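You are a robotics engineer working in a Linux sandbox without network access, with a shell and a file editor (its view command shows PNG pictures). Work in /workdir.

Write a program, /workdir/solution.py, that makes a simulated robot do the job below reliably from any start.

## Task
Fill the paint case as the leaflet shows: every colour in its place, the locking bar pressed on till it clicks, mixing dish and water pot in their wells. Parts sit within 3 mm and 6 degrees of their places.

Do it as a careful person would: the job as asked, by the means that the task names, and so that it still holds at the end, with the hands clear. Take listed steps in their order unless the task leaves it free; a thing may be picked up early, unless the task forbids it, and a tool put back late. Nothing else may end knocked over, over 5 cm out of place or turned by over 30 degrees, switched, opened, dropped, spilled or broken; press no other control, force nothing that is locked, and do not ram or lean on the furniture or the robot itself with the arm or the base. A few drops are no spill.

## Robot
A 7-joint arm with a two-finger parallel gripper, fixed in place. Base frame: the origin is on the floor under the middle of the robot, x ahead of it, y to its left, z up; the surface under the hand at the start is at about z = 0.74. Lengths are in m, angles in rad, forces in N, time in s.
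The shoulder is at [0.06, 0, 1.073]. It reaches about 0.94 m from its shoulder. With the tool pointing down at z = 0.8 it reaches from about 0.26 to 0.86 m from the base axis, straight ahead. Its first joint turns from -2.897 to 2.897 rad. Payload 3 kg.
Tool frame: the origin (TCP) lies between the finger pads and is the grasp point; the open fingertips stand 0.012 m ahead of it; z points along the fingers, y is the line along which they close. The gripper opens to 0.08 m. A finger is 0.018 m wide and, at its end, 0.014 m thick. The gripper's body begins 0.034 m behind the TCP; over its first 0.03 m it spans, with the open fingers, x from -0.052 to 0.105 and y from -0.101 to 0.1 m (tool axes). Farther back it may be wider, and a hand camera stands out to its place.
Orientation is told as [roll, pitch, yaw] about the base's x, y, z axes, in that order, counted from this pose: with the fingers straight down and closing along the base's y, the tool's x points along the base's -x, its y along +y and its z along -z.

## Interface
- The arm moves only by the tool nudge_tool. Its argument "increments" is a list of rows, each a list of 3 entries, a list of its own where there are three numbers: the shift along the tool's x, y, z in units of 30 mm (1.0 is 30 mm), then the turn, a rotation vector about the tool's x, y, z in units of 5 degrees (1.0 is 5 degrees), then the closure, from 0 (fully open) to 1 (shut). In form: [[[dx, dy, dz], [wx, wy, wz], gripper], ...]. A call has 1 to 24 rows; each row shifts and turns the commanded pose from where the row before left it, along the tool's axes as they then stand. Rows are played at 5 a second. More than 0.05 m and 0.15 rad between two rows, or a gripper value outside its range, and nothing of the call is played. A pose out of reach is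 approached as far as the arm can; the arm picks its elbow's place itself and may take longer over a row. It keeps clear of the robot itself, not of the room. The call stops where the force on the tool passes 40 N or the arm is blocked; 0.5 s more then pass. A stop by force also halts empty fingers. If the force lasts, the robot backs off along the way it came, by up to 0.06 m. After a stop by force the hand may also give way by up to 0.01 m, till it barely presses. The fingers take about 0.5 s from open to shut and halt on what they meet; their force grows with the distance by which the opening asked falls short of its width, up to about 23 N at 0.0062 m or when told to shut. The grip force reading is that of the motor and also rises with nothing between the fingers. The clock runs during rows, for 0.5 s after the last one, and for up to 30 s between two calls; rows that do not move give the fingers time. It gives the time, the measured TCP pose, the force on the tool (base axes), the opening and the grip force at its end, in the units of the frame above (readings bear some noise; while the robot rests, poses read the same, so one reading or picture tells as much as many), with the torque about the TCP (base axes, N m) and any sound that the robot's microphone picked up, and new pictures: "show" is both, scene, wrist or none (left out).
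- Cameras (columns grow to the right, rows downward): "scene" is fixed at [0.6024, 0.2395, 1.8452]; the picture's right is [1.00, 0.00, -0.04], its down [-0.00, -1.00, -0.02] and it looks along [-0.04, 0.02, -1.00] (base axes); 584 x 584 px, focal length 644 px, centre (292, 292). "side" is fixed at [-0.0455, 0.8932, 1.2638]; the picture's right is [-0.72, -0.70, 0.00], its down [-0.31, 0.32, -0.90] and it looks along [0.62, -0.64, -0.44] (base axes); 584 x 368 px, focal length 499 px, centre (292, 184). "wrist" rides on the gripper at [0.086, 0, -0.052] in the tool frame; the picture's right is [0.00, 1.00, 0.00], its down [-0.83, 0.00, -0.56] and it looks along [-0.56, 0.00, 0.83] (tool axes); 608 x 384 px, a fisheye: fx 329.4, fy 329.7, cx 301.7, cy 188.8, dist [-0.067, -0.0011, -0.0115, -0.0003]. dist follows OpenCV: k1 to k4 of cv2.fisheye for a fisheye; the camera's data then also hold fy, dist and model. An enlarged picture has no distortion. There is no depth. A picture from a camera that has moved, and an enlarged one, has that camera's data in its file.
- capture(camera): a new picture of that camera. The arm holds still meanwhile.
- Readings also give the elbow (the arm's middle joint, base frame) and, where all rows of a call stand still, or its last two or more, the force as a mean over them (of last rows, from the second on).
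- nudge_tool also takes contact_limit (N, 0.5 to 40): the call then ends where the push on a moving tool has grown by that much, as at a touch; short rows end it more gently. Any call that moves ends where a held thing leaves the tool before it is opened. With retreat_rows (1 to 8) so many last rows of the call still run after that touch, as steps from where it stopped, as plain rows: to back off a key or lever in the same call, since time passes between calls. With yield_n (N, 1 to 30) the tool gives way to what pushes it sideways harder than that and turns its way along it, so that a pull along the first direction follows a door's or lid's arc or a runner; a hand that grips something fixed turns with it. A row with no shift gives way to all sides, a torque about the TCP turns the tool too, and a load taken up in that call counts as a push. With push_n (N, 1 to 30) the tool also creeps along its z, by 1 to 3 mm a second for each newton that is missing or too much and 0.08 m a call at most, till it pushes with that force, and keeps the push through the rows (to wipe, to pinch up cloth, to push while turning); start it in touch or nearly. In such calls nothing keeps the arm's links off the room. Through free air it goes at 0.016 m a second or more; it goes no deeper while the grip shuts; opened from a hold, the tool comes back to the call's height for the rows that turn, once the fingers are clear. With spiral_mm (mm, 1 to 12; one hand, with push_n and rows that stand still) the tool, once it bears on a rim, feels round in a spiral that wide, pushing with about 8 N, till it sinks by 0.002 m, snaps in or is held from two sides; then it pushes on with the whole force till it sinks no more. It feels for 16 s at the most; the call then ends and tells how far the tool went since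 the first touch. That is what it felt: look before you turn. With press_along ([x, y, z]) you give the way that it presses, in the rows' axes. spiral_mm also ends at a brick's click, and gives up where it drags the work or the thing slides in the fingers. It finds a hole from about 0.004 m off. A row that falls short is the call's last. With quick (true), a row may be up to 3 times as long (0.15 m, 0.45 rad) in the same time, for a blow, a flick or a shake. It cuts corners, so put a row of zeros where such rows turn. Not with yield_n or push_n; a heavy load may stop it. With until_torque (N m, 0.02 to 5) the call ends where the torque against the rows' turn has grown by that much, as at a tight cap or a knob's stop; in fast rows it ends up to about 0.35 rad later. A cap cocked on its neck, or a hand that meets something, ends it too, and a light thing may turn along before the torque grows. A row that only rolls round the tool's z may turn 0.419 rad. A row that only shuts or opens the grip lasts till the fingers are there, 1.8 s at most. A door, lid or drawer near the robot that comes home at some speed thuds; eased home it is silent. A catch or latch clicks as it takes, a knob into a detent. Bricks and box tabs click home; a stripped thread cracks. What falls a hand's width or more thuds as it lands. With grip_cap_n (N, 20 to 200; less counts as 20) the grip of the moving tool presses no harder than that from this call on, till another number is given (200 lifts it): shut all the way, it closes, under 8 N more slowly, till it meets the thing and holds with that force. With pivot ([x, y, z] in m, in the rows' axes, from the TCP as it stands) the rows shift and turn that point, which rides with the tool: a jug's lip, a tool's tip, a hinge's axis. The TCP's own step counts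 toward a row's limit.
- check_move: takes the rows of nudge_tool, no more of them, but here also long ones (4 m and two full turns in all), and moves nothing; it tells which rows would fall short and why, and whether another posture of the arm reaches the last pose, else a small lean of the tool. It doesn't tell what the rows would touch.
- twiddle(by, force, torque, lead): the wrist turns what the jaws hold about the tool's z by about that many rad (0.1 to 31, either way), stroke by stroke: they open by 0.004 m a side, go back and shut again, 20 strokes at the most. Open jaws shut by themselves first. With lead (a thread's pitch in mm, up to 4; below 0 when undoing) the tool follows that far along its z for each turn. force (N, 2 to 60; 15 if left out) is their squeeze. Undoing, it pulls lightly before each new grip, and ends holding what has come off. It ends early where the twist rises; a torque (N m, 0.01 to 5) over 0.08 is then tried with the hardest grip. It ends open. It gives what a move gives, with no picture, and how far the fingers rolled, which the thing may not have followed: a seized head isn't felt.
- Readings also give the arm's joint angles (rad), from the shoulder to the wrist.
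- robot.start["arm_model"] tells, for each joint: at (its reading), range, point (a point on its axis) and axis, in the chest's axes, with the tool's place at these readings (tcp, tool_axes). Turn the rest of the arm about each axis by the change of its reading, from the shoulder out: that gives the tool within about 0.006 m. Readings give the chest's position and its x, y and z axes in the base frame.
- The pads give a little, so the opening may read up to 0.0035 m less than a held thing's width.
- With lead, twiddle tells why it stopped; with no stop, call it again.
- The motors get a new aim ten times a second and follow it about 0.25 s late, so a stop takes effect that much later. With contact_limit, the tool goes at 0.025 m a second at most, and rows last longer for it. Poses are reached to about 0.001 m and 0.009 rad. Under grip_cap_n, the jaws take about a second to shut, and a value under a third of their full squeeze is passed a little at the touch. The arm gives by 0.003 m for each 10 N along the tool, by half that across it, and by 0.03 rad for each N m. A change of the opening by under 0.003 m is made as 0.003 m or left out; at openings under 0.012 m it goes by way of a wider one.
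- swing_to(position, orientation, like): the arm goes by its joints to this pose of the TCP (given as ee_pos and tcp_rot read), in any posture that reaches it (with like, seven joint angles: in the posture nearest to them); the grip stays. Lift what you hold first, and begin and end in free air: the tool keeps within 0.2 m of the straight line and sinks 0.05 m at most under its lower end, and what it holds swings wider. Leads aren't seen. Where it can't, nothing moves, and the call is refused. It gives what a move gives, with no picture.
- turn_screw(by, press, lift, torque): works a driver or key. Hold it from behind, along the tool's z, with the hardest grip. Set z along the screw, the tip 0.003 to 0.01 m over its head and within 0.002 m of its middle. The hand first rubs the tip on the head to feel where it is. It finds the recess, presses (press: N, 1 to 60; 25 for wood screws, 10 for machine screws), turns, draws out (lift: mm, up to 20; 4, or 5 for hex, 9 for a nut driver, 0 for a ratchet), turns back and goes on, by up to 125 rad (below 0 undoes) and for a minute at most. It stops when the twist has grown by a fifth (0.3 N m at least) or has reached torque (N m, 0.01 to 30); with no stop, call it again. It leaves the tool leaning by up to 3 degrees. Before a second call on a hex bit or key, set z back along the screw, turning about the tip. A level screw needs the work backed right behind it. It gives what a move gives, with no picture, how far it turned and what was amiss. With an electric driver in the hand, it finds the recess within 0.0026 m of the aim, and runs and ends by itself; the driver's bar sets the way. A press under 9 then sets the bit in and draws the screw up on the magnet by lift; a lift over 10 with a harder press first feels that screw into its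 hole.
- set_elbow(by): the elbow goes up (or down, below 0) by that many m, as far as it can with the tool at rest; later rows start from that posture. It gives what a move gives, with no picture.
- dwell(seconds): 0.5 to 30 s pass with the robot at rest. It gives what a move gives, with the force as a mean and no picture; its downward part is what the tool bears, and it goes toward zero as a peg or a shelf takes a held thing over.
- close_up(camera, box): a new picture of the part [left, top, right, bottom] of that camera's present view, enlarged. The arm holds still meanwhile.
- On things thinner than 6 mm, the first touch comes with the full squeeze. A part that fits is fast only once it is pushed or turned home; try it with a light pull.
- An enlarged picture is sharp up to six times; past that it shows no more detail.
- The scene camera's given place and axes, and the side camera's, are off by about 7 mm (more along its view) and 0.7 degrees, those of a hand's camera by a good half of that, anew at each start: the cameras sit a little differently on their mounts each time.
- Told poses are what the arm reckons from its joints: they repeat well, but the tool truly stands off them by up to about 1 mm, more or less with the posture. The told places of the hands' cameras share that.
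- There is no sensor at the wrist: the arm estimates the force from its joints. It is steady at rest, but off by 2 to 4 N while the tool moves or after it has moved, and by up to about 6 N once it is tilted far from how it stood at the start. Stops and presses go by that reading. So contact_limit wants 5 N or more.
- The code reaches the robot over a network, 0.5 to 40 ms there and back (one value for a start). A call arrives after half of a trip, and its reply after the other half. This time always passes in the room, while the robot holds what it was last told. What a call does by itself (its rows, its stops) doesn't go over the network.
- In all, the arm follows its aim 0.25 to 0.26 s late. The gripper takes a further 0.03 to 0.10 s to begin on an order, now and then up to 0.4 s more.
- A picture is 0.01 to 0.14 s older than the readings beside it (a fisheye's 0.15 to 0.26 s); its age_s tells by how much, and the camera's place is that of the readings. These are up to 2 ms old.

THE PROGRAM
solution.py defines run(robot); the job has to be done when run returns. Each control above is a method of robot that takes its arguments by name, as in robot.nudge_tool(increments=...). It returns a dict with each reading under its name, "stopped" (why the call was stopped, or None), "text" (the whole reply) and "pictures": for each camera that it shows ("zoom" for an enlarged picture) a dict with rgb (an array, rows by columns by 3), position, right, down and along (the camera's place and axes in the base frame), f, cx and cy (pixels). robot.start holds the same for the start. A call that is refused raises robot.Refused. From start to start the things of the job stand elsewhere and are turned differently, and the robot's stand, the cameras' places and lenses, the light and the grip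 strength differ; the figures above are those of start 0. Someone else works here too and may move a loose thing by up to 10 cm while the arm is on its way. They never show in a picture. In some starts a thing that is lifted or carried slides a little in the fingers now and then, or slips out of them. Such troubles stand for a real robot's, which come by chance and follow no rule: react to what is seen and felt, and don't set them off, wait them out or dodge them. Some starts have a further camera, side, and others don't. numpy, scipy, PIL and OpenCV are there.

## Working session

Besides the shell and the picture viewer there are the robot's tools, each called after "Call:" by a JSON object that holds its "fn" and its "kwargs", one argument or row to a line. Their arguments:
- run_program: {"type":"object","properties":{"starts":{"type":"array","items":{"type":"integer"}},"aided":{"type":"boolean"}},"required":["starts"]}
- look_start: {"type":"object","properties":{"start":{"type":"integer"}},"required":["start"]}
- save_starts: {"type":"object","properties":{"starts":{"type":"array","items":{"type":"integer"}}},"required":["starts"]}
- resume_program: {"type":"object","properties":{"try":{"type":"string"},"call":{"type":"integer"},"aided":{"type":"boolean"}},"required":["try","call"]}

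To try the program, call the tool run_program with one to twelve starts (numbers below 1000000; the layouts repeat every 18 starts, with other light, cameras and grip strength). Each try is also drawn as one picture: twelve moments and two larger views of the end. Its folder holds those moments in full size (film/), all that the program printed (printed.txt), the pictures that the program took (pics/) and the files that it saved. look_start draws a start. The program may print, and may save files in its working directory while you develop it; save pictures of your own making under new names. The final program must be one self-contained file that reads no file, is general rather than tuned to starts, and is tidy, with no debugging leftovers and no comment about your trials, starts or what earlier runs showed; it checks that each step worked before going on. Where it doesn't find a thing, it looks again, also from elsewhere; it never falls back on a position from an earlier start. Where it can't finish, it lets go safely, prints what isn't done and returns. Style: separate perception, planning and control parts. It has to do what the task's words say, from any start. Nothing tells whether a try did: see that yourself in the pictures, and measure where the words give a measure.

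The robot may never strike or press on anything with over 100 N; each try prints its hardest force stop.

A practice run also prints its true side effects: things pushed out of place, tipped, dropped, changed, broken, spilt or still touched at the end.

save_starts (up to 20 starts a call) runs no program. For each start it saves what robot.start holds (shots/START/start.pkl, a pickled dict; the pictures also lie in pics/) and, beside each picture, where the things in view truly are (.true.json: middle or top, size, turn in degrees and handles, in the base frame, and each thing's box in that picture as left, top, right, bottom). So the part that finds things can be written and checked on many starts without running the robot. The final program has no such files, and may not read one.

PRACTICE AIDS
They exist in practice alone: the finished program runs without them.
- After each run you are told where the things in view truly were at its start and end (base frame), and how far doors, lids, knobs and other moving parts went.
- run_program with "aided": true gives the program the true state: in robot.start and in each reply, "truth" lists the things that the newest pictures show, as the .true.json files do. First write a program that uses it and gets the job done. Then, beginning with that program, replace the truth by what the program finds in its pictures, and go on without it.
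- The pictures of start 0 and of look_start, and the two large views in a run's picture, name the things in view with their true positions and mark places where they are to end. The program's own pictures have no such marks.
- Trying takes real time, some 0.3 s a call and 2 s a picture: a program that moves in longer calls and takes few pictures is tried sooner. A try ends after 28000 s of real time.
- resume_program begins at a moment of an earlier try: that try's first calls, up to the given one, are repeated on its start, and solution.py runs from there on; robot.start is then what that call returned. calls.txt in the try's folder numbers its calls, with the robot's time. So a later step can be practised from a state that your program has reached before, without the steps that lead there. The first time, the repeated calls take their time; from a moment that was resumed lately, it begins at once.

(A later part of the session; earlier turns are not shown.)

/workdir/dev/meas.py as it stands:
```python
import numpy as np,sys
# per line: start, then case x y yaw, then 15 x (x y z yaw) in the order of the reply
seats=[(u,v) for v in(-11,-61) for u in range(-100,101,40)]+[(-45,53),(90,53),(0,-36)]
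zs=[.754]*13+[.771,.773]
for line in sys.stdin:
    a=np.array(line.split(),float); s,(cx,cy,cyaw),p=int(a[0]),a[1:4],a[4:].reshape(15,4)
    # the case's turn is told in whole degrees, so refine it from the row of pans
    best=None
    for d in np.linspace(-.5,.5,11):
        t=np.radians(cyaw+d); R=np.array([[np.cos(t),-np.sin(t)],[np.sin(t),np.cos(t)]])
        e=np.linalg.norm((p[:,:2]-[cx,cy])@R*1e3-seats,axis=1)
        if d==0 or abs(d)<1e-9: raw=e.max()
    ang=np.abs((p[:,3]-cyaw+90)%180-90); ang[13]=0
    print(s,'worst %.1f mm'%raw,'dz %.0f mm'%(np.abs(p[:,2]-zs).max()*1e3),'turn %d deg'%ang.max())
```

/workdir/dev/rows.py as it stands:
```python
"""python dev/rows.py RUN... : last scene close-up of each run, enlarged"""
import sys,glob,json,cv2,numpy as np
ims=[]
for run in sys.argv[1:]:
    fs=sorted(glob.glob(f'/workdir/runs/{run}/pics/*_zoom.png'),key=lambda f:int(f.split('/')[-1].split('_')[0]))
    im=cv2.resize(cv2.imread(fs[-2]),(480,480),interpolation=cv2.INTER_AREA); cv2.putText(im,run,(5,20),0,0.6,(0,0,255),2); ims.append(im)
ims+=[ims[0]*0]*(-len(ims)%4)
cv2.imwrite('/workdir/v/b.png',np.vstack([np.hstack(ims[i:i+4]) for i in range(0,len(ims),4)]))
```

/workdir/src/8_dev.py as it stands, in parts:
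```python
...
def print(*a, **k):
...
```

View /workdir/v/a.png

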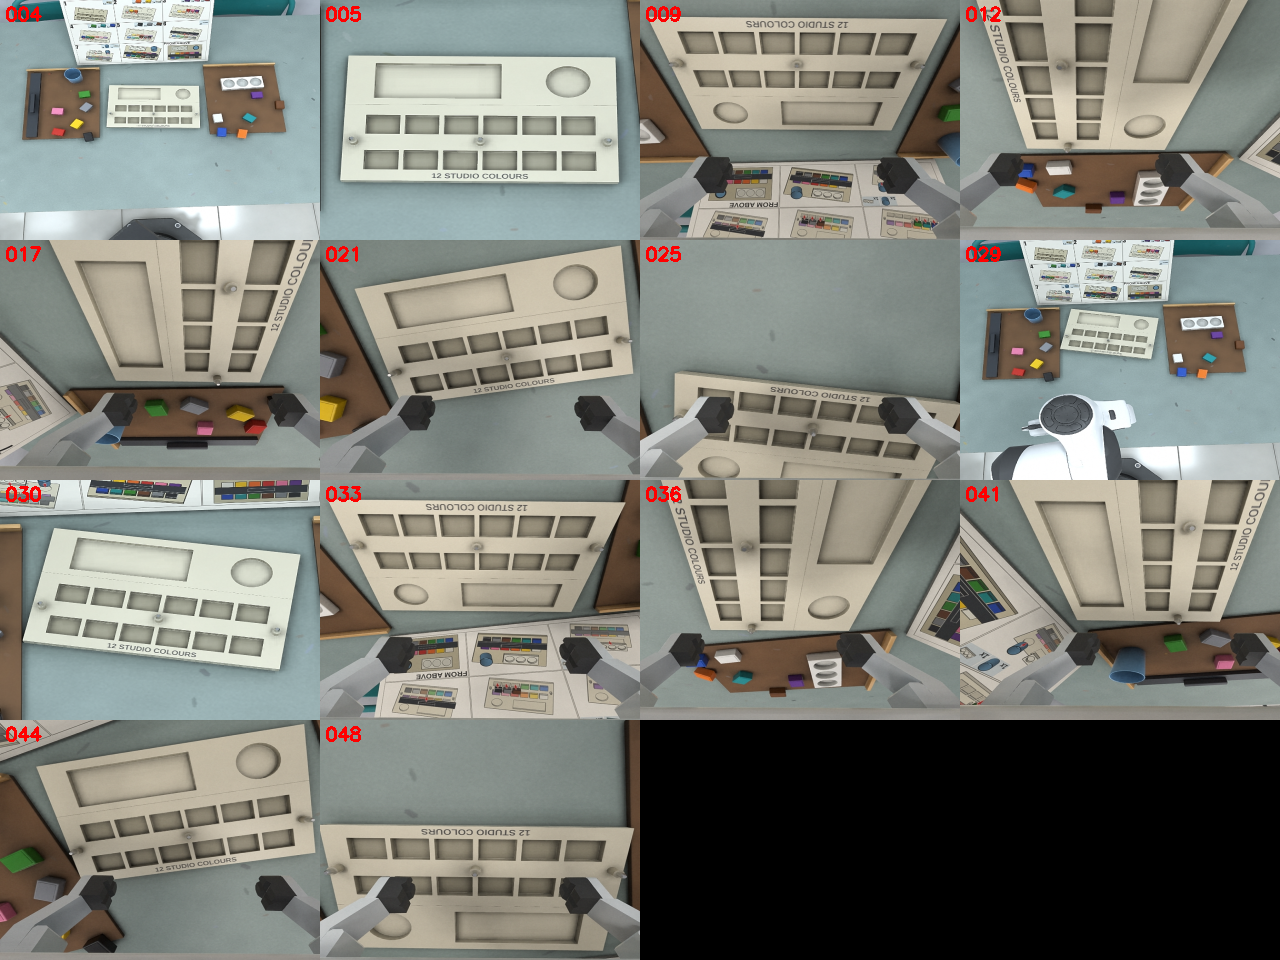

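View /workdir/v/b.png

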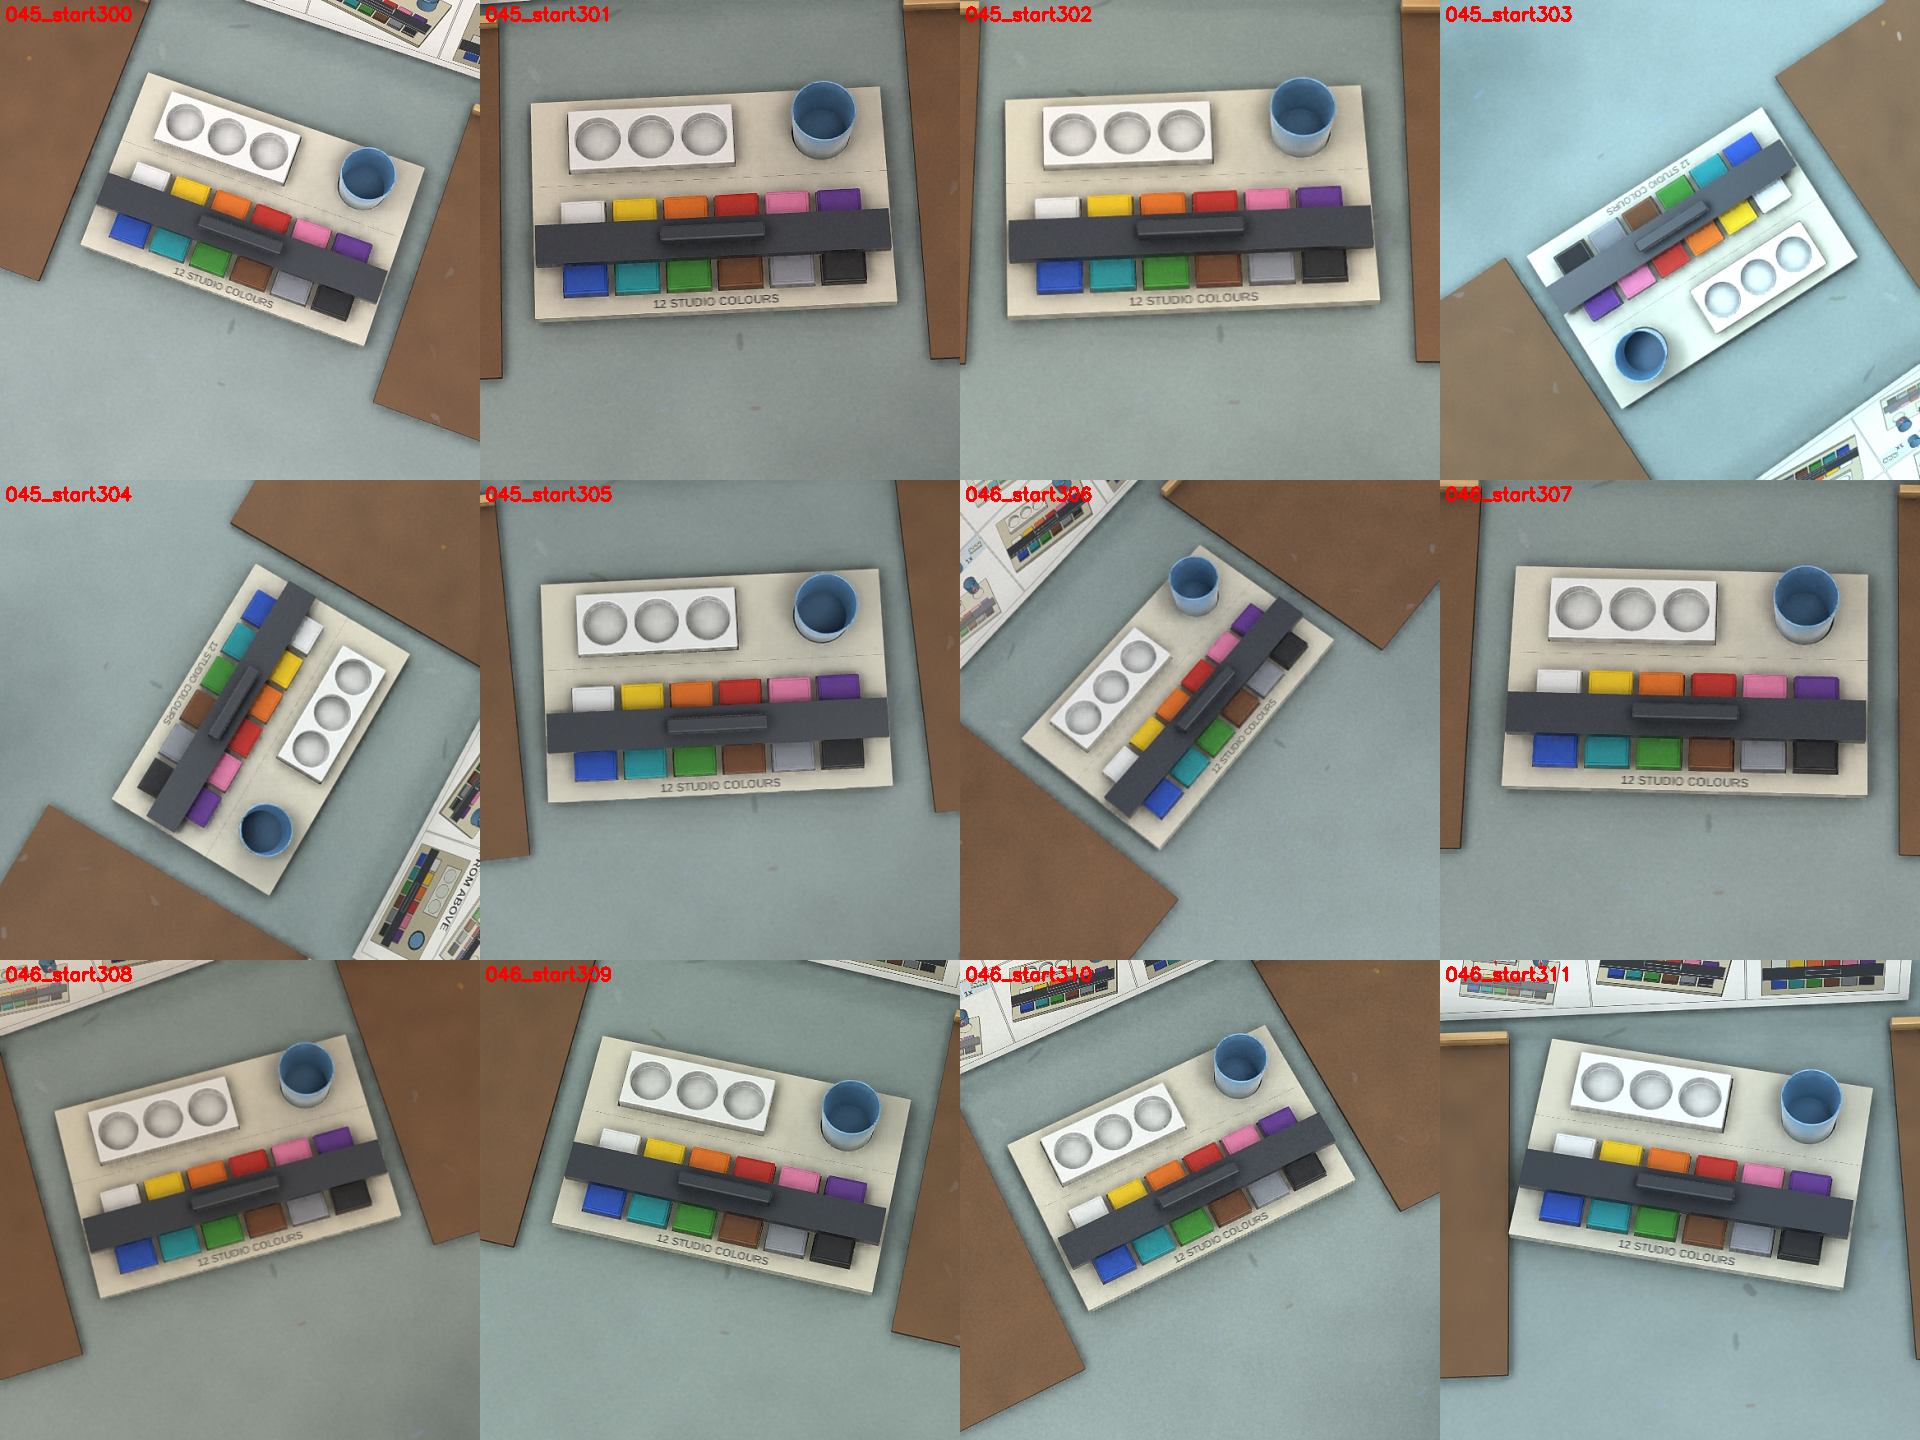

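```bash
cd /workdir && python3 - <<'E'
import glob,cv2,numpy as np
ims=[]
for run in '045_start302 045_start303 045_start305 046_start308 046_start309 046_start311'.split():
    fs=sorted(glob.glob(f'runs/{run}/pics/*_zoom.png'),key=lambda f:int(f.split('/')[-1].split('_')[0]))
    im=cv2.imread(fs[-2]); h,w=im.shape[:2]
    im=cv2.resize(im[int(h*.2):int(h*.85),int(w*.08):int(w*.92)],(900,696),interpolation=cv2.INTER_CUBIC)
    im=(255*(im/255.)**0.75).astype(np.uint8)
    cv2.putText(im,run,(5,20),0,0.6,(0,0,255),2); ims.append(im)
print(h,w)
cv2.imwrite('v/c.png',np.vstack([np.hstack(ims[i:i+2]) for i in range(0,6,2)]))
E
```

```text
584 584
```

View /workdir/v/c.png

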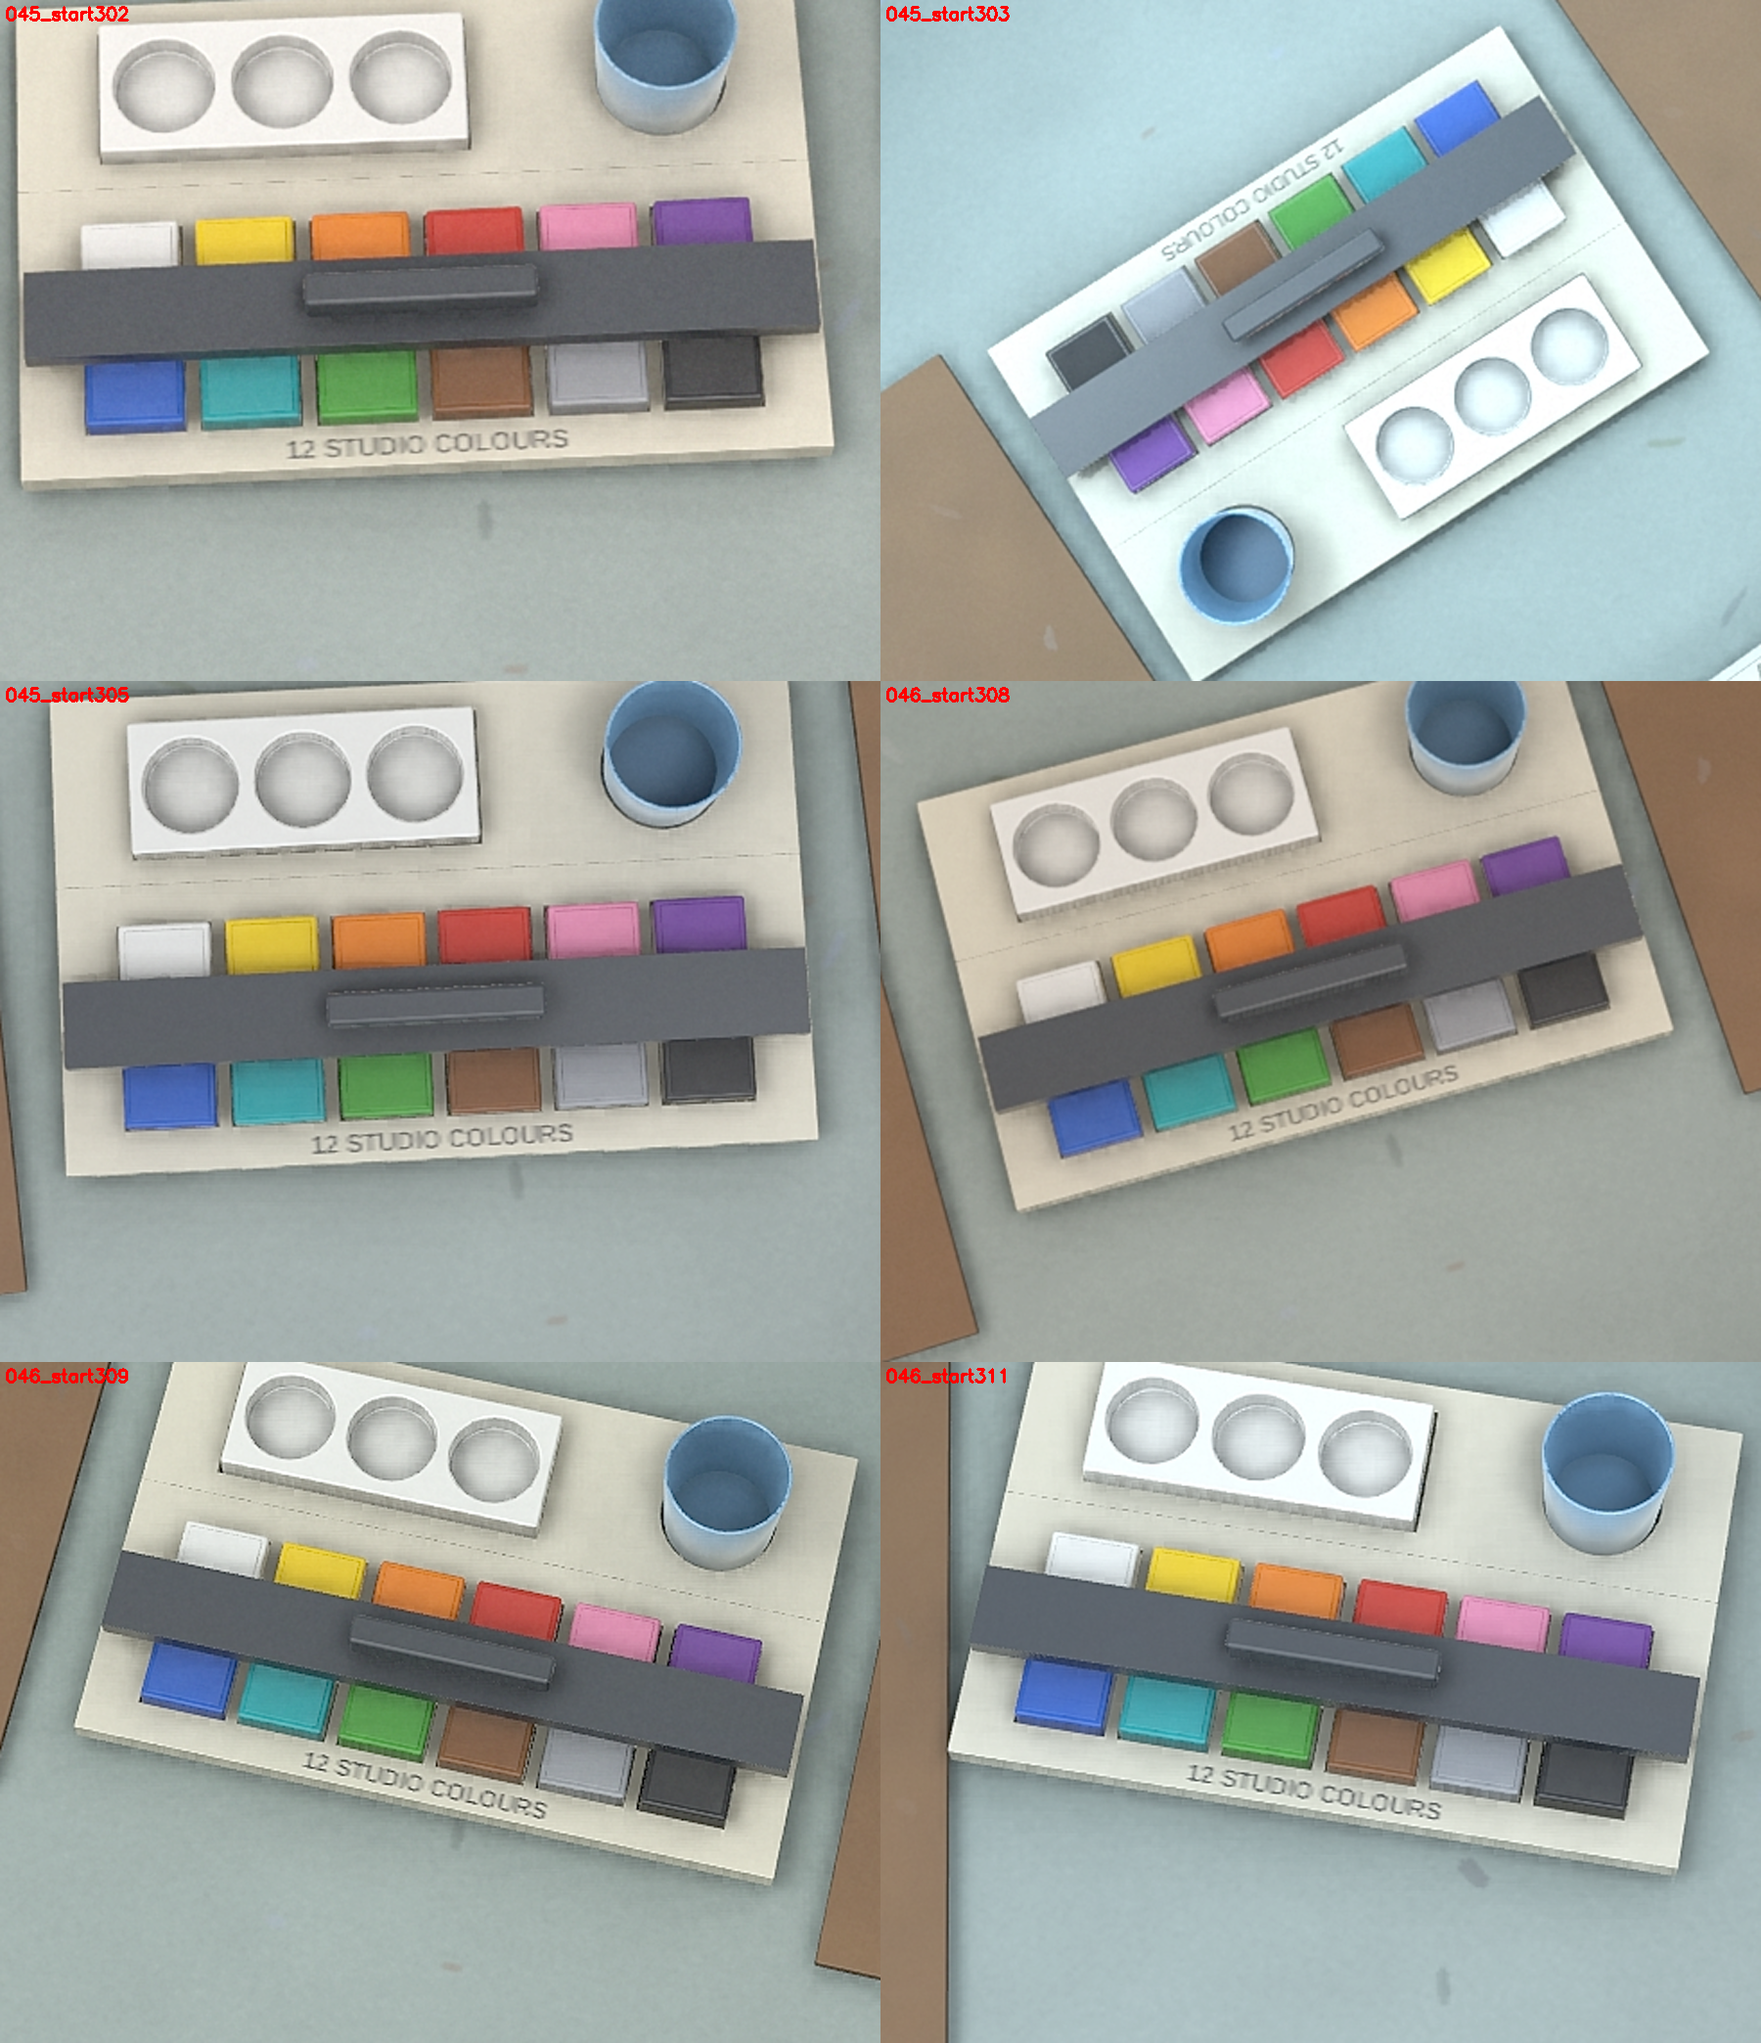

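Call:
{"fn": "run_program", "kwargs": {
  "starts": [312,313,314,315,316,317]
}}

```text
start 312: the program ran to its end; ended at 702 s after 576 calls; force stops 0; side effects: none; picture: runs/047_start312/film.png
truly, at the start (base frame, m): paint case middle [0.601, 0.417, 0.755], turned -45.0 degrees; white paint pan middle [0.75, 0.256, 0.754], turned 76.0 degrees; yellow paint pan middle [0.36, 0.456, 0.752], turned 136.0 degrees; orange paint pan middle [0.749, 0.12, 0.754], turned -57.0 degrees; red paint pan middle [0.427, 0.489, 0.754], turned 156.0 degrees; pink paint pan middle [0.378, 0.604, 0.754], turned -51.0 degrees; purple paint pan middle [0.796, 0.096, 0.754], turned -42.0 degrees; blue paint pan middle [0.683, 0.224, 0.754], turned 171.0 degrees; teal paint pan middle [0.859, 0.171, 0.754], turned 143.0 degrees; green paint pan middle [0.484, 0.597, 0.754], turned -37.0 degrees; brown paint pan middle [0.805, 0.223, 0.754], turned -125.0 degrees; grey paint pan middle [0.375, 0.527, 0.754], turned -72.0 degrees; black paint pan middle [0.435, 0.548, 0.754], turned -43.0 degrees; mixing dish middle [0.856, 0.266, 0.754], turned -43.0 degrees; water pot middle [0.516, 0.672, 0.771], turned -45.0 degrees; locking bar middle [0.35, 0.682, 0.757], turned 45.0 degrees
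truly, at the end (base frame, m): paint case middle [0.601, 0.417, 0.755], turned -45.0 degrees; white paint pan middle [0.523, 0.48, 0.754], turned 134.0 degrees; yellow paint pan middle [0.551, 0.452, 0.754], turned 135.0 degrees; orange paint pan middle [0.579, 0.424, 0.754], turned -45.0 degrees; red paint pan middle [0.607, 0.396, 0.754], turned 135.0 degrees; pink paint pan middle [0.635, 0.367, 0.754], turned -45.0 degrees; purple paint pan middle [0.664, 0.338, 0.754], turned -45.0 degrees; blue paint pan middle [0.487, 0.445, 0.754], turned 135.0 degrees; teal paint pan middle [0.515, 0.416, 0.754], turned 135.0 degrees; green paint pan middle [0.543, 0.388, 0.754], turned -45.0 degrees; brown paint pan middle [0.573, 0.36, 0.754], turned -45.0 degrees; grey paint pan middle [0.6, 0.331, 0.754], turned -45.0 degrees; black paint pan middle [0.629, 0.303, 0.754], turned -45.0 degrees; mixing dish middle [0.607, 0.486, 0.754], turned -45.0 degrees; water pot middle [0.702, 0.392, 0.771], turned -40.0 degrees; locking bar middle [0.576, 0.392, 0.773], turned 135.0 degrees
white pan: seated
yellow pan: set down on the table
yellow pan: seated
orange pan: seated
red pan: seated
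pink pan: seated
purple pan: seated
blue pan: seated
teal pan: seated
green pan: seated
brown pan: seated
grey pan: seated
black pan: seated
locking bar: seated
mixing dish: seated
water pot: seated
The case is filled and the bar has clicked.

start 313: the program ran to its end; ended at 703 s after 569 calls; force stops 1, the hardest at 40 N; side effects: none; picture: runs/047_start313/film.png
truly, at the start (base frame, m): paint case middle [0.611, 0.213, 0.755], turned -90.0 degrees; white paint pan middle [0.577, -0.079, 0.754], turned 7.0 degrees; yellow paint pan middle [0.515, 0.394, 0.754], turned -153.0 degrees; orange paint pan middle [0.531, -0.159, 0.754], turned -10.0 degrees; red paint pan middle [0.58, 0.538, 0.754], turned 80.0 degrees; pink paint pan middle [0.581, 0.483, 0.754], turned 52.0 degrees; purple paint pan middle [0.591, 0.033, 0.754], turned -170.0 degrees; blue paint pan middle [0.48, 0.0, 0.753], turned 12.0 degrees; teal paint pan middle [0.577, -0.16, 0.754], turned -87.0 degrees; green paint pan middle [0.517, 0.511, 0.754], turned -82.0 degrees; brown paint pan middle [0.634, -0.082, 0.754], turned 6.0 degrees; grey paint pan middle [0.665, 0.51, 0.754], turned -96.0 degrees; black paint pan middle [0.595, 0.43, 0.754], turned -88.0 degrees; mixing dish middle [0.695, -0.06, 0.754], turned -87.0 degrees; water pot middle [0.74, 0.46, 0.771], turned -90.0 degrees; locking bar middle [0.63, 0.585, 0.757], turned 0.0 degrees
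truly, at the end (base frame, m): paint case middle [0.61, 0.211, 0.755], turned -90.0 degrees; white paint pan middle [0.599, 0.31, 0.754], turned 90.0 degrees; yellow paint pan middle [0.598, 0.27, 0.754], turned -90.0 degrees; orange paint pan middle [0.598, 0.23, 0.754], turned 90.0 degrees; red paint pan middle [0.599, 0.19, 0.754], turned 90.0 degrees; pink paint pan middle [0.599, 0.151, 0.754], turned 90.0 degrees; purple paint pan middle [0.599, 0.111, 0.754], turned -90.0 degrees; blue paint pan middle [0.549, 0.31, 0.754], turned 90.0 degrees; teal paint pan middle [0.548, 0.27, 0.754], turned -90.0 degrees; green paint pan middle [0.549, 0.23, 0.754], turned -90.0 degrees; brown paint pan middle [0.548, 0.19, 0.754], turned 90.0 degrees; grey paint pan middle [0.549, 0.151, 0.754], turned -89.0 degrees; black paint pan middle [0.549, 0.11, 0.754], turned -90.0 degrees; mixing dish middle [0.663, 0.256, 0.754], turned -90.0 degrees; water pot middle [0.663, 0.122, 0.771], turned -86.0 degrees; locking bar middle [0.574, 0.211, 0.773], turned -90.0 degrees
white pan: seated
yellow pan: seated
orange pan: seated
red pan: seated
pink pan: it is not where it was
pink pan: seated
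purple pan: seated
blue pan: set down on the table
blue pan: seated
teal pan: seated
green pan: seated
brown pan: seated
grey pan: seated
black pan: seated
locking bar: seated
mixing dish: seated
water pot: seated
The case is filled and the bar has clicked.

start 314: the program ran to its end; ended at 935 s after 718 calls; force stops 0; side effects: none; picture: runs/047_start314/film.png
truly, at the start (base frame, m): paint case middle [0.46, 0.559, 0.755], turned -45.0 degrees; white paint pan middle [0.561, 0.341, 0.754], turned 68.0 degrees; yellow paint pan middle [0.255, 0.651, 0.754], turned -76.0 degrees; orange paint pan middle [0.612, 0.395, 0.754], turned -167.0 degrees; red paint pan middle [0.188, 0.696, 0.754], turned -46.0 degrees; pink paint pan middle [0.237, 0.746, 0.754], turned -51.0 degrees; purple paint pan middle [0.682, 0.249, 0.754], turned -30.0 degrees; blue paint pan middle [0.52, 0.301, 0.753], turned 93.0 degrees; teal paint pan middle [0.668, 0.37, 0.754], turned -139.0 degrees; green paint pan middle [0.357, 0.69, 0.754], turned -133.0 degrees; brown paint pan middle [0.629, 0.325, 0.754], turned -54.0 degrees; grey paint pan middle [0.287, 0.795, 0.754], turned -51.0 degrees; black paint pan middle [0.294, 0.689, 0.754], turned -43.0 degrees; mixing dish middle [0.711, 0.414, 0.754], turned -42.0 degrees; water pot middle [0.375, 0.813, 0.771], turned -45.0 degrees; locking bar middle [0.209, 0.824, 0.757], turned 45.0 degrees
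truly, at the end (base frame, m): paint case middle [0.459, 0.558, 0.755], turned -45.0 degrees; white paint pan middle [0.38, 0.621, 0.754], turned 135.0 degrees; yellow paint pan middle [0.409, 0.592, 0.754], turned -45.0 degrees; orange paint pan middle [0.437, 0.565, 0.754], turned 135.0 degrees; red paint pan middle [0.466, 0.536, 0.754], turned -44.0 degrees; pink paint pan middle [0.494, 0.508, 0.754], turned -45.0 degrees; purple paint pan middle [0.522, 0.48, 0.754], turned -45.0 degrees; blue paint pan middle [0.346, 0.586, 0.754], turned 135.0 degrees; teal paint pan middle [0.373, 0.558, 0.754], turned 135.0 degrees; green paint pan middle [0.401, 0.529, 0.754], turned 135.0 degrees; brown paint pan middle [0.43, 0.501, 0.754], turned -45.0 degrees; grey paint pan middle [0.458, 0.472, 0.754], turned -45.0 degrees; black paint pan middle [0.487, 0.444, 0.754], turned -44.0 degrees; mixing dish middle [0.465, 0.627, 0.754], turned -45.0 degrees; water pot middle [0.56, 0.532, 0.771], turned -131.0 degrees; locking bar middle [0.434, 0.533, 0.773], turned -45.0 degrees
white pan: seated
yellow pan: seated
orange pan: it is not where it was
orange pan: seated
red pan: seated
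pink pan: seated
purple pan: seated
blue pan: set down on the table
blue pan: seated
teal pan: seated
green pan: it is not in the fingers
green pan: set down on the table
green pan: seated
brown pan: seated
grey pan: set down on the table
grey pan: seated
black pan: seated
locking bar: set down on the table
locking bar: seated
mixing dish: seated
water pot: set down on the table
water pot: seated
The case is filled and the bar has clicked.

start 315: the program ran to its end; ended at 761 s after 609 calls; force stops 0; side effects: none; picture: runs/047_start315/film.png
truly, at the start (base frame, m): paint case middle [0.599, 0.406, 0.755], turned -46.0 degrees; white paint pan middle [0.732, 0.251, 0.754], turned -46.0 degrees; yellow paint pan middle [0.375, 0.635, 0.754], turned 81.0 degrees; orange paint pan middle [0.709, 0.122, 0.754], turned 83.0 degrees; red paint pan middle [0.358, 0.511, 0.754], turned -99.0 degrees; pink paint pan middle [0.409, 0.6, 0.754], turned 35.0 degrees; purple paint pan middle [0.781, 0.103, 0.754], turned -51.0 degrees; blue paint pan middle [0.682, 0.202, 0.754], turned -53.0 degrees; teal paint pan middle [0.875, 0.139, 0.754], turned -68.0 degrees; green paint pan middle [0.484, 0.598, 0.754], turned -37.0 degrees; brown paint pan middle [0.803, 0.209, 0.754], turned 29.0 degrees; grey paint pan middle [0.428, 0.654, 0.754], turned -51.0 degrees; black paint pan middle [0.435, 0.548, 0.754], turned -43.0 degrees; mixing dish middle [0.852, 0.272, 0.754], turned -42.0 degrees; water pot middle [0.516, 0.672, 0.771], turned -45.0 degrees; locking bar middle [0.35, 0.682, 0.757], turned 45.0 degrees
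truly, at the end (base frame, m): paint case middle [0.598, 0.405, 0.755], turned -46.0 degrees; white paint pan middle [0.521, 0.469, 0.754], turned -46.0 degrees; yellow paint pan middle [0.548, 0.44, 0.754], turned 134.0 degrees; orange paint pan middle [0.577, 0.411, 0.754], turned 134.0 degrees; red paint pan middle [0.605, 0.383, 0.754], turned -46.0 degrees; pink paint pan middle [0.632, 0.354, 0.754], turned -45.0 degrees; purple paint pan middle [0.659, 0.326, 0.754], turned -46.0 degrees; blue paint pan middle [0.485, 0.434, 0.754], turned -46.0 degrees; teal paint pan middle [0.513, 0.405, 0.754], turned -45.0 degrees; green paint pan middle [0.54, 0.376, 0.754], turned -46.0 degrees; brown paint pan middle [0.568, 0.348, 0.754], turned -45.0 degrees; grey paint pan middle [0.596, 0.319, 0.754], turned -46.0 degrees; black paint pan middle [0.624, 0.291, 0.754], turned -45.0 degrees; mixing dish middle [0.605, 0.474, 0.754], turned -46.0 degrees; water pot middle [0.699, 0.378, 0.771], turned -51.0 degrees; locking bar middle [0.572, 0.38, 0.773], turned 134.0 degrees
white pan: it is not where it was
white pan: seated
yellow pan: seated
orange pan: the arm did not arrive (stopped in row 11: the held thing left the tool; the commanded pose is now the measured one)
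orange pan: seated
red pan: seated
pink pan: seated
purple pan: seated
blue pan: seated
teal pan: set down on the table
teal pan: seated
green pan: seated
brown pan: seated
grey pan: seated
black pan: seated
locking bar: seated
mixing dish: seated
water pot: seated
The case is filled and the bar has clicked.

start 316: the program ran to its end; ended at 753 s after 601 calls; force stops 0; side effects: none; picture: runs/047_start316/film.png
truly, at the start (base frame, m): paint case middle [0.594, 0.405, 0.755], turned -41.0 degrees; white paint pan middle [0.792, 0.151, 0.754], turned 135.0 degrees; yellow paint pan middle [0.376, 0.47, 0.754], turned -140.0 degrees; orange paint pan middle [0.721, 0.133, 0.754], turned 143.0 degrees; red paint pan middle [0.35, 0.564, 0.754], turned -69.0 degrees; pink paint pan middle [0.434, 0.522, 0.754], turned 63.0 degrees; purple paint pan middle [0.781, 0.103, 0.754], turned -51.0 degrees; blue paint pan middle [0.682, 0.202, 0.754], turned -53.0 degrees; teal paint pan middle [0.841, 0.129, 0.754], turned 14.0 degrees; green paint pan middle [0.484, 0.549, 0.754], turned -132.0 degrees; brown paint pan middle [0.764, 0.202, 0.754], turned 29.0 degrees; grey paint pan middle [0.406, 0.608, 0.754], turned -20.0 degrees; black paint pan middle [0.296, 0.522, 0.752], turned 154.0 degrees; mixing dish middle [0.852, 0.272, 0.754], turned -42.0 degrees; water pot middle [0.516, 0.672, 0.771], turned -45.0 degrees; locking bar middle [0.35, 0.682, 0.757], turned 45.0 degrees
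truly, at the end (base frame, m): paint case middle [0.594, 0.405, 0.755], turned -41.0 degrees; white paint pan middle [0.511, 0.462, 0.754], turned 139.0 degrees; yellow paint pan middle [0.541, 0.436, 0.754], turned 138.0 degrees; orange paint pan middle [0.571, 0.409, 0.754], turned 138.0 degrees; red paint pan middle [0.602, 0.383, 0.754], turned -41.0 degrees; pink paint pan middle [0.631, 0.356, 0.754], turned 139.0 degrees; purple paint pan middle [0.661, 0.33, 0.754], turned -41.0 degrees; blue paint pan middle [0.479, 0.425, 0.754], turned -41.0 degrees; teal paint pan middle [0.508, 0.399, 0.754], turned -41.0 degrees; green paint pan middle [0.538, 0.373, 0.754], turned 139.0 degrees; brown paint pan middle [0.568, 0.346, 0.754], turned -42.0 degrees; grey paint pan middle [0.598, 0.319, 0.754], turned -42.0 degrees; black paint pan middle [0.628, 0.292, 0.754], turned 139.0 degrees; mixing dish middle [0.595, 0.474, 0.754], turned -41.0 degrees; water pot middle [0.697, 0.385, 0.771], turned -43.0 degrees; locking bar middle [0.57, 0.378, 0.773], turned -41.0 degrees
white pan: seated
yellow pan: seated
orange pan: seated
red pan: it is not where it was
red pan: seated
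pink pan: seated
purple pan: seated
blue pan: seated
teal pan: seated
green pan: seated
brown pan: seated
grey pan: seated
black pan: set down on the table
black pan: seated
locking bar: seated
mixing dish: seated
water pot: seated
The case is filled and the bar has clicked.

start 317: the program ran to its end; ended at 778 s after 641 calls; force stops 0; side effects: none; picture: runs/047_start317/film.png
truly, at the start (base frame, m): paint case middle [0.62, 0.22, 0.755], turned -90.0 degrees; white paint pan middle [0.6, 0.042, 0.754], turned 9.0 degrees; yellow paint pan middle [0.495, 0.447, 0.754], turned -62.0 degrees; orange paint pan middle [0.515, -0.066, 0.754], turned 35.0 degrees; red paint pan middle [0.525, 0.51, 0.754], turned -91.0 degrees; pink paint pan middle [0.591, 0.494, 0.754], turned -165.0 degrees; purple paint pan middle [0.569, -0.112, 0.754], turned -5.0 degrees; blue paint pan middle [0.525, 0.01, 0.754], turned -98.0 degrees; teal paint pan middle [0.614, -0.168, 0.754], turned -129.0 degrees; green paint pan middle [0.665, 0.43, 0.754], turned -82.0 degrees; brown paint pan middle [0.618, -0.059, 0.754], turned 147.0 degrees; grey paint pan middle [0.665, 0.51, 0.754], turned -96.0 degrees; black paint pan middle [0.479, 0.398, 0.752], turned -179.0 degrees; mixing dish middle [0.695, -0.06, 0.754], turned -87.0 degrees; water pot middle [0.593, 0.417, 0.771], turned 139.0 degrees; locking bar middle [0.63, 0.585, 0.757], turned 0.0 degrees
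truly, at the end (base frame, m): paint case middle [0.62, 0.22, 0.755], turned -90.0 degrees; white paint pan middle [0.609, 0.319, 0.754], turned 90.0 degrees; yellow paint pan middle [0.609, 0.279, 0.754], turned -90.0 degrees; orange paint pan middle [0.609, 0.239, 0.754], turned 90.0 degrees; red paint pan middle [0.609, 0.199, 0.754], turned -90.0 degrees; pink paint pan middle [0.609, 0.16, 0.754], turned -90.0 degrees; purple paint pan middle [0.609, 0.12, 0.754], turned -90.0 degrees; blue paint pan middle [0.559, 0.32, 0.754], turned 90.0 degrees; teal paint pan middle [0.559, 0.28, 0.754], turned -90.0 degrees; green paint pan middle [0.559, 0.239, 0.754], turned -90.0 degrees; brown paint pan middle [0.559, 0.199, 0.754], turned -90.0 degrees; grey paint pan middle [0.559, 0.16, 0.754], turned -90.0 degrees; black paint pan middle [0.559, 0.119, 0.754], turned -90.0 degrees; mixing dish middle [0.673, 0.265, 0.754], turned -90.0 degrees; water pot middle [0.672, 0.129, 0.771], turned 145.0 degrees; locking bar middle [0.584, 0.22, 0.773], turned -90.0 degrees
white pan: seated
yellow pan: seated
orange pan: seated
red pan: seated
pink pan: seated
purple pan: seated
blue pan: seated
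teal pan: seated
green pan: set down on the table
green pan: seated
brown pan: seated
grey pan: set down on the table
grey pan: seated
black pan: seated
locking bar: set down on the table
locking bar: it is not where it was
locking bar: seated
mixing dish: seated
water pot: seated
The case is filled and the bar has clicked.
```

```bash
cd /workdir && python3 dev/meas.py <<'E'
312 0.601 0.417 -45 0.523 0.48 0.754 134 0.551 0.452 0.754 135 0.579 0.424 0.754 -45 0.607 0.396 0.754 135 0.635 0.367 0.754 -45 0.664 0.338 0.754 -45 0.487 0.445 0.754 135 0.515 0.416 0.754 135 0.543 0.388 0.754 -45 0.573 0.36 0.754 -45 0.6 0.331 0.754 -45 0.629 0.303 0.754 -45 0.607 0.486 0.754 -45 0.702 0.392 0.771 -40 0.576 0.392 0.773 135
313 0.61 0.211 -90 0.599 0.31 0.754 90 0.598 0.27 0.754 -90 0.598 0.23 0.754 90 0.599 0.19 0.754 90 0.599 0.151 0.754 90 0.599 0.111 0.754 -90 0.549 0.31 0.754 90 0.548 0.27 0.754 -90 0.549 0.23 0.754 -90 0.548 0.19 0.754 90 0.549 0.151 0.754 -89 0.549 0.11 0.754 -90 0.663 0.256 0.754 -90 0.663 0.122 0.771 -86 0.574 0.211 0.773 -90
314 0.459 0.558 -45 0.38 0.621 0.754 135 0.409 0.592 0.754 -45 0.437 0.565 0.754 135 0.466 0.536 0.754 -44 0.494 0.508 0.754 -45 0.522 0.48 0.754 -45 0.346 0.586 0.754 135 0.373 0.558 0.754 135 0.401 0.529 0.754 135 0.43 0.501 0.754 -45 0.458 0.472 0.754 -45 0.487 0.444 0.754 -44 0.465 0.627 0.754 -45 0.56 0.532 0.771 -131 0.434 0.533 0.773 -45
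315 0.598 0.405 -46 0.521 0.469 0.754 -46 0.548 0.44 0.754 134 0.577 0.411 0.754 134 0.605 0.383 0.754 -46 0.632 0.354 0.754 -45 0.659 0.326 0.754 -46 0.485 0.434 0.754 -46 0.513 0.405 0.754 -45 0.54 0.376 0.754 -46 0.568 0.348 0.754 -45 0.596 0.319 0.754 -46 0.624 0.291 0.754 -45 0.605 0.474 0.754 -46 0.699 0.378 0.771 -51 0.572 0.38 0.773 134
316 0.594 0.405 -41 0.511 0.462 0.754 139 0.541 0.436 0.754 138 0.571 0.409 0.754 138 0.602 0.383 0.754 -41 0.631 0.356 0.754 139 0.661 0.33 0.754 -41 0.479 0.425 0.754 -41 0.508 0.399 0.754 -41 0.538 0.373 0.754 139 0.568 0.346 0.754 -42 0.598 0.319 0.754 -42 0.628 0.292 0.754 139 0.595 0.474 0.754 -41 0.697 0.385 0.771 -43 0.57 0.378 0.773 -41
317 0.62 0.22 -90 0.609 0.319 0.754 90 0.609 0.279 0.754 -90 0.609 0.239 0.754 90 0.609 0.199 0.754 -90 0.609 0.16 0.754 -90 0.609 0.12 0.754 -90 0.559 0.32 0.754 90 0.559 0.28 0.754 -90 0.559 0.239 0.754 -90 0.559 0.199 0.754 -90 0.559 0.16 0.754 -90 0.559 0.119 0.754 -90 0.673 0.265 0.754 -90 0.672 0.129 0.771 145 0.584 0.22 0.773 -90
E
grep -v -E '^[0-9]+ [0-9.]+ s [a-z_]+$' runs/047_start313/calls.txt | head; grep -n -i -E 'click|push_n|contact_limit' solution.py | cut -c1-150
echo; grep -h -c -E 'left the tool|not in the fingers' runs/04[567]_start3*/printed.txt | tr '\n' ' '; echo; cat runs/04[567]_start3*/printed.txt | grep -v -E ': seated|set down|The case is filled' | sed 's/.*pan: //; s/row [0-9]*/row N/' | sort | uniq -c; for d in runs/04[567]_start3*; do md5sum < $d/solution.py; done | sort | uniq -c
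python3 dev/rows.py 047_start312 047_start313 047_start314 047_start315 047_start316 047_start317
```

```text
312 worst 1.2 mm dz 0 mm turn 1 deg
313 worst 1.4 mm dz 0 mm turn 1 deg
314 worst 0.9 mm dz 0 mm turn 1 deg
315 worst 1.1 mm dz 0 mm turn 1 deg
316 worst 2.0 mm dz 0 mm turn 1 deg
317 worst 1.4 mm dz 0 mm turn 0 deg
1422:            if stopped or 'push_n' in options:
1487:        self._play([self.aim] * 3, push_n=6, spiral_mm=4, press_along=(-self.aim[2, :3]).tolist())
1743:        if arm.move(grasp.tool, contact_limit=8) or arm.height_over(grasp.tool) > 2 * MM:
1765:        arm.move(raised(start, self.world.table + FINGERTIP - start[2, 3]), contact_limit=5)
1766:        arm.move(raised(end, arm.height_over(end)), push_n=7)
1789:        arm.move(target, contact_limit=6)
1833:        return self.press_till_click(target) if bar else True
1835:    def press_till_click(self, target):
1839:            if stopped or self.bar_clicked() or arm.upward_force > 33:
1842:        return self.bar_clicked()
1844:    def bar_clicked(self):
1845:        return any('snap' in sound or 'click' in sound for sound in self.arm.sounds)
1849:        return near and (part.shape is not BAR or self.bar_clicked())
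1911:            self.arm.move(raised(self.arm.aim, self.world.table - self.arm.aim[2, 3]), contact_limit=6)
1952:    print('Not done: ' + ', '.join(left) if left else 'The case is filled and the bar has clicked.')

0 0 1 2 0 1 0 0 1 2 0 1 0 0 1 1 0 0 
      2 it is not in the fingers
      7 it is not where it was
      1 locking bar: it is not in the fingers
      1 locking bar: it is not where it was
      7 the arm did not arrive (stopped in row N: the held thing left the tool; the commanded pose is now the measured one)
      1 the views of the case do not agree
     18 6dc399754051f9c2ae3b25eeeeef0644  -
```

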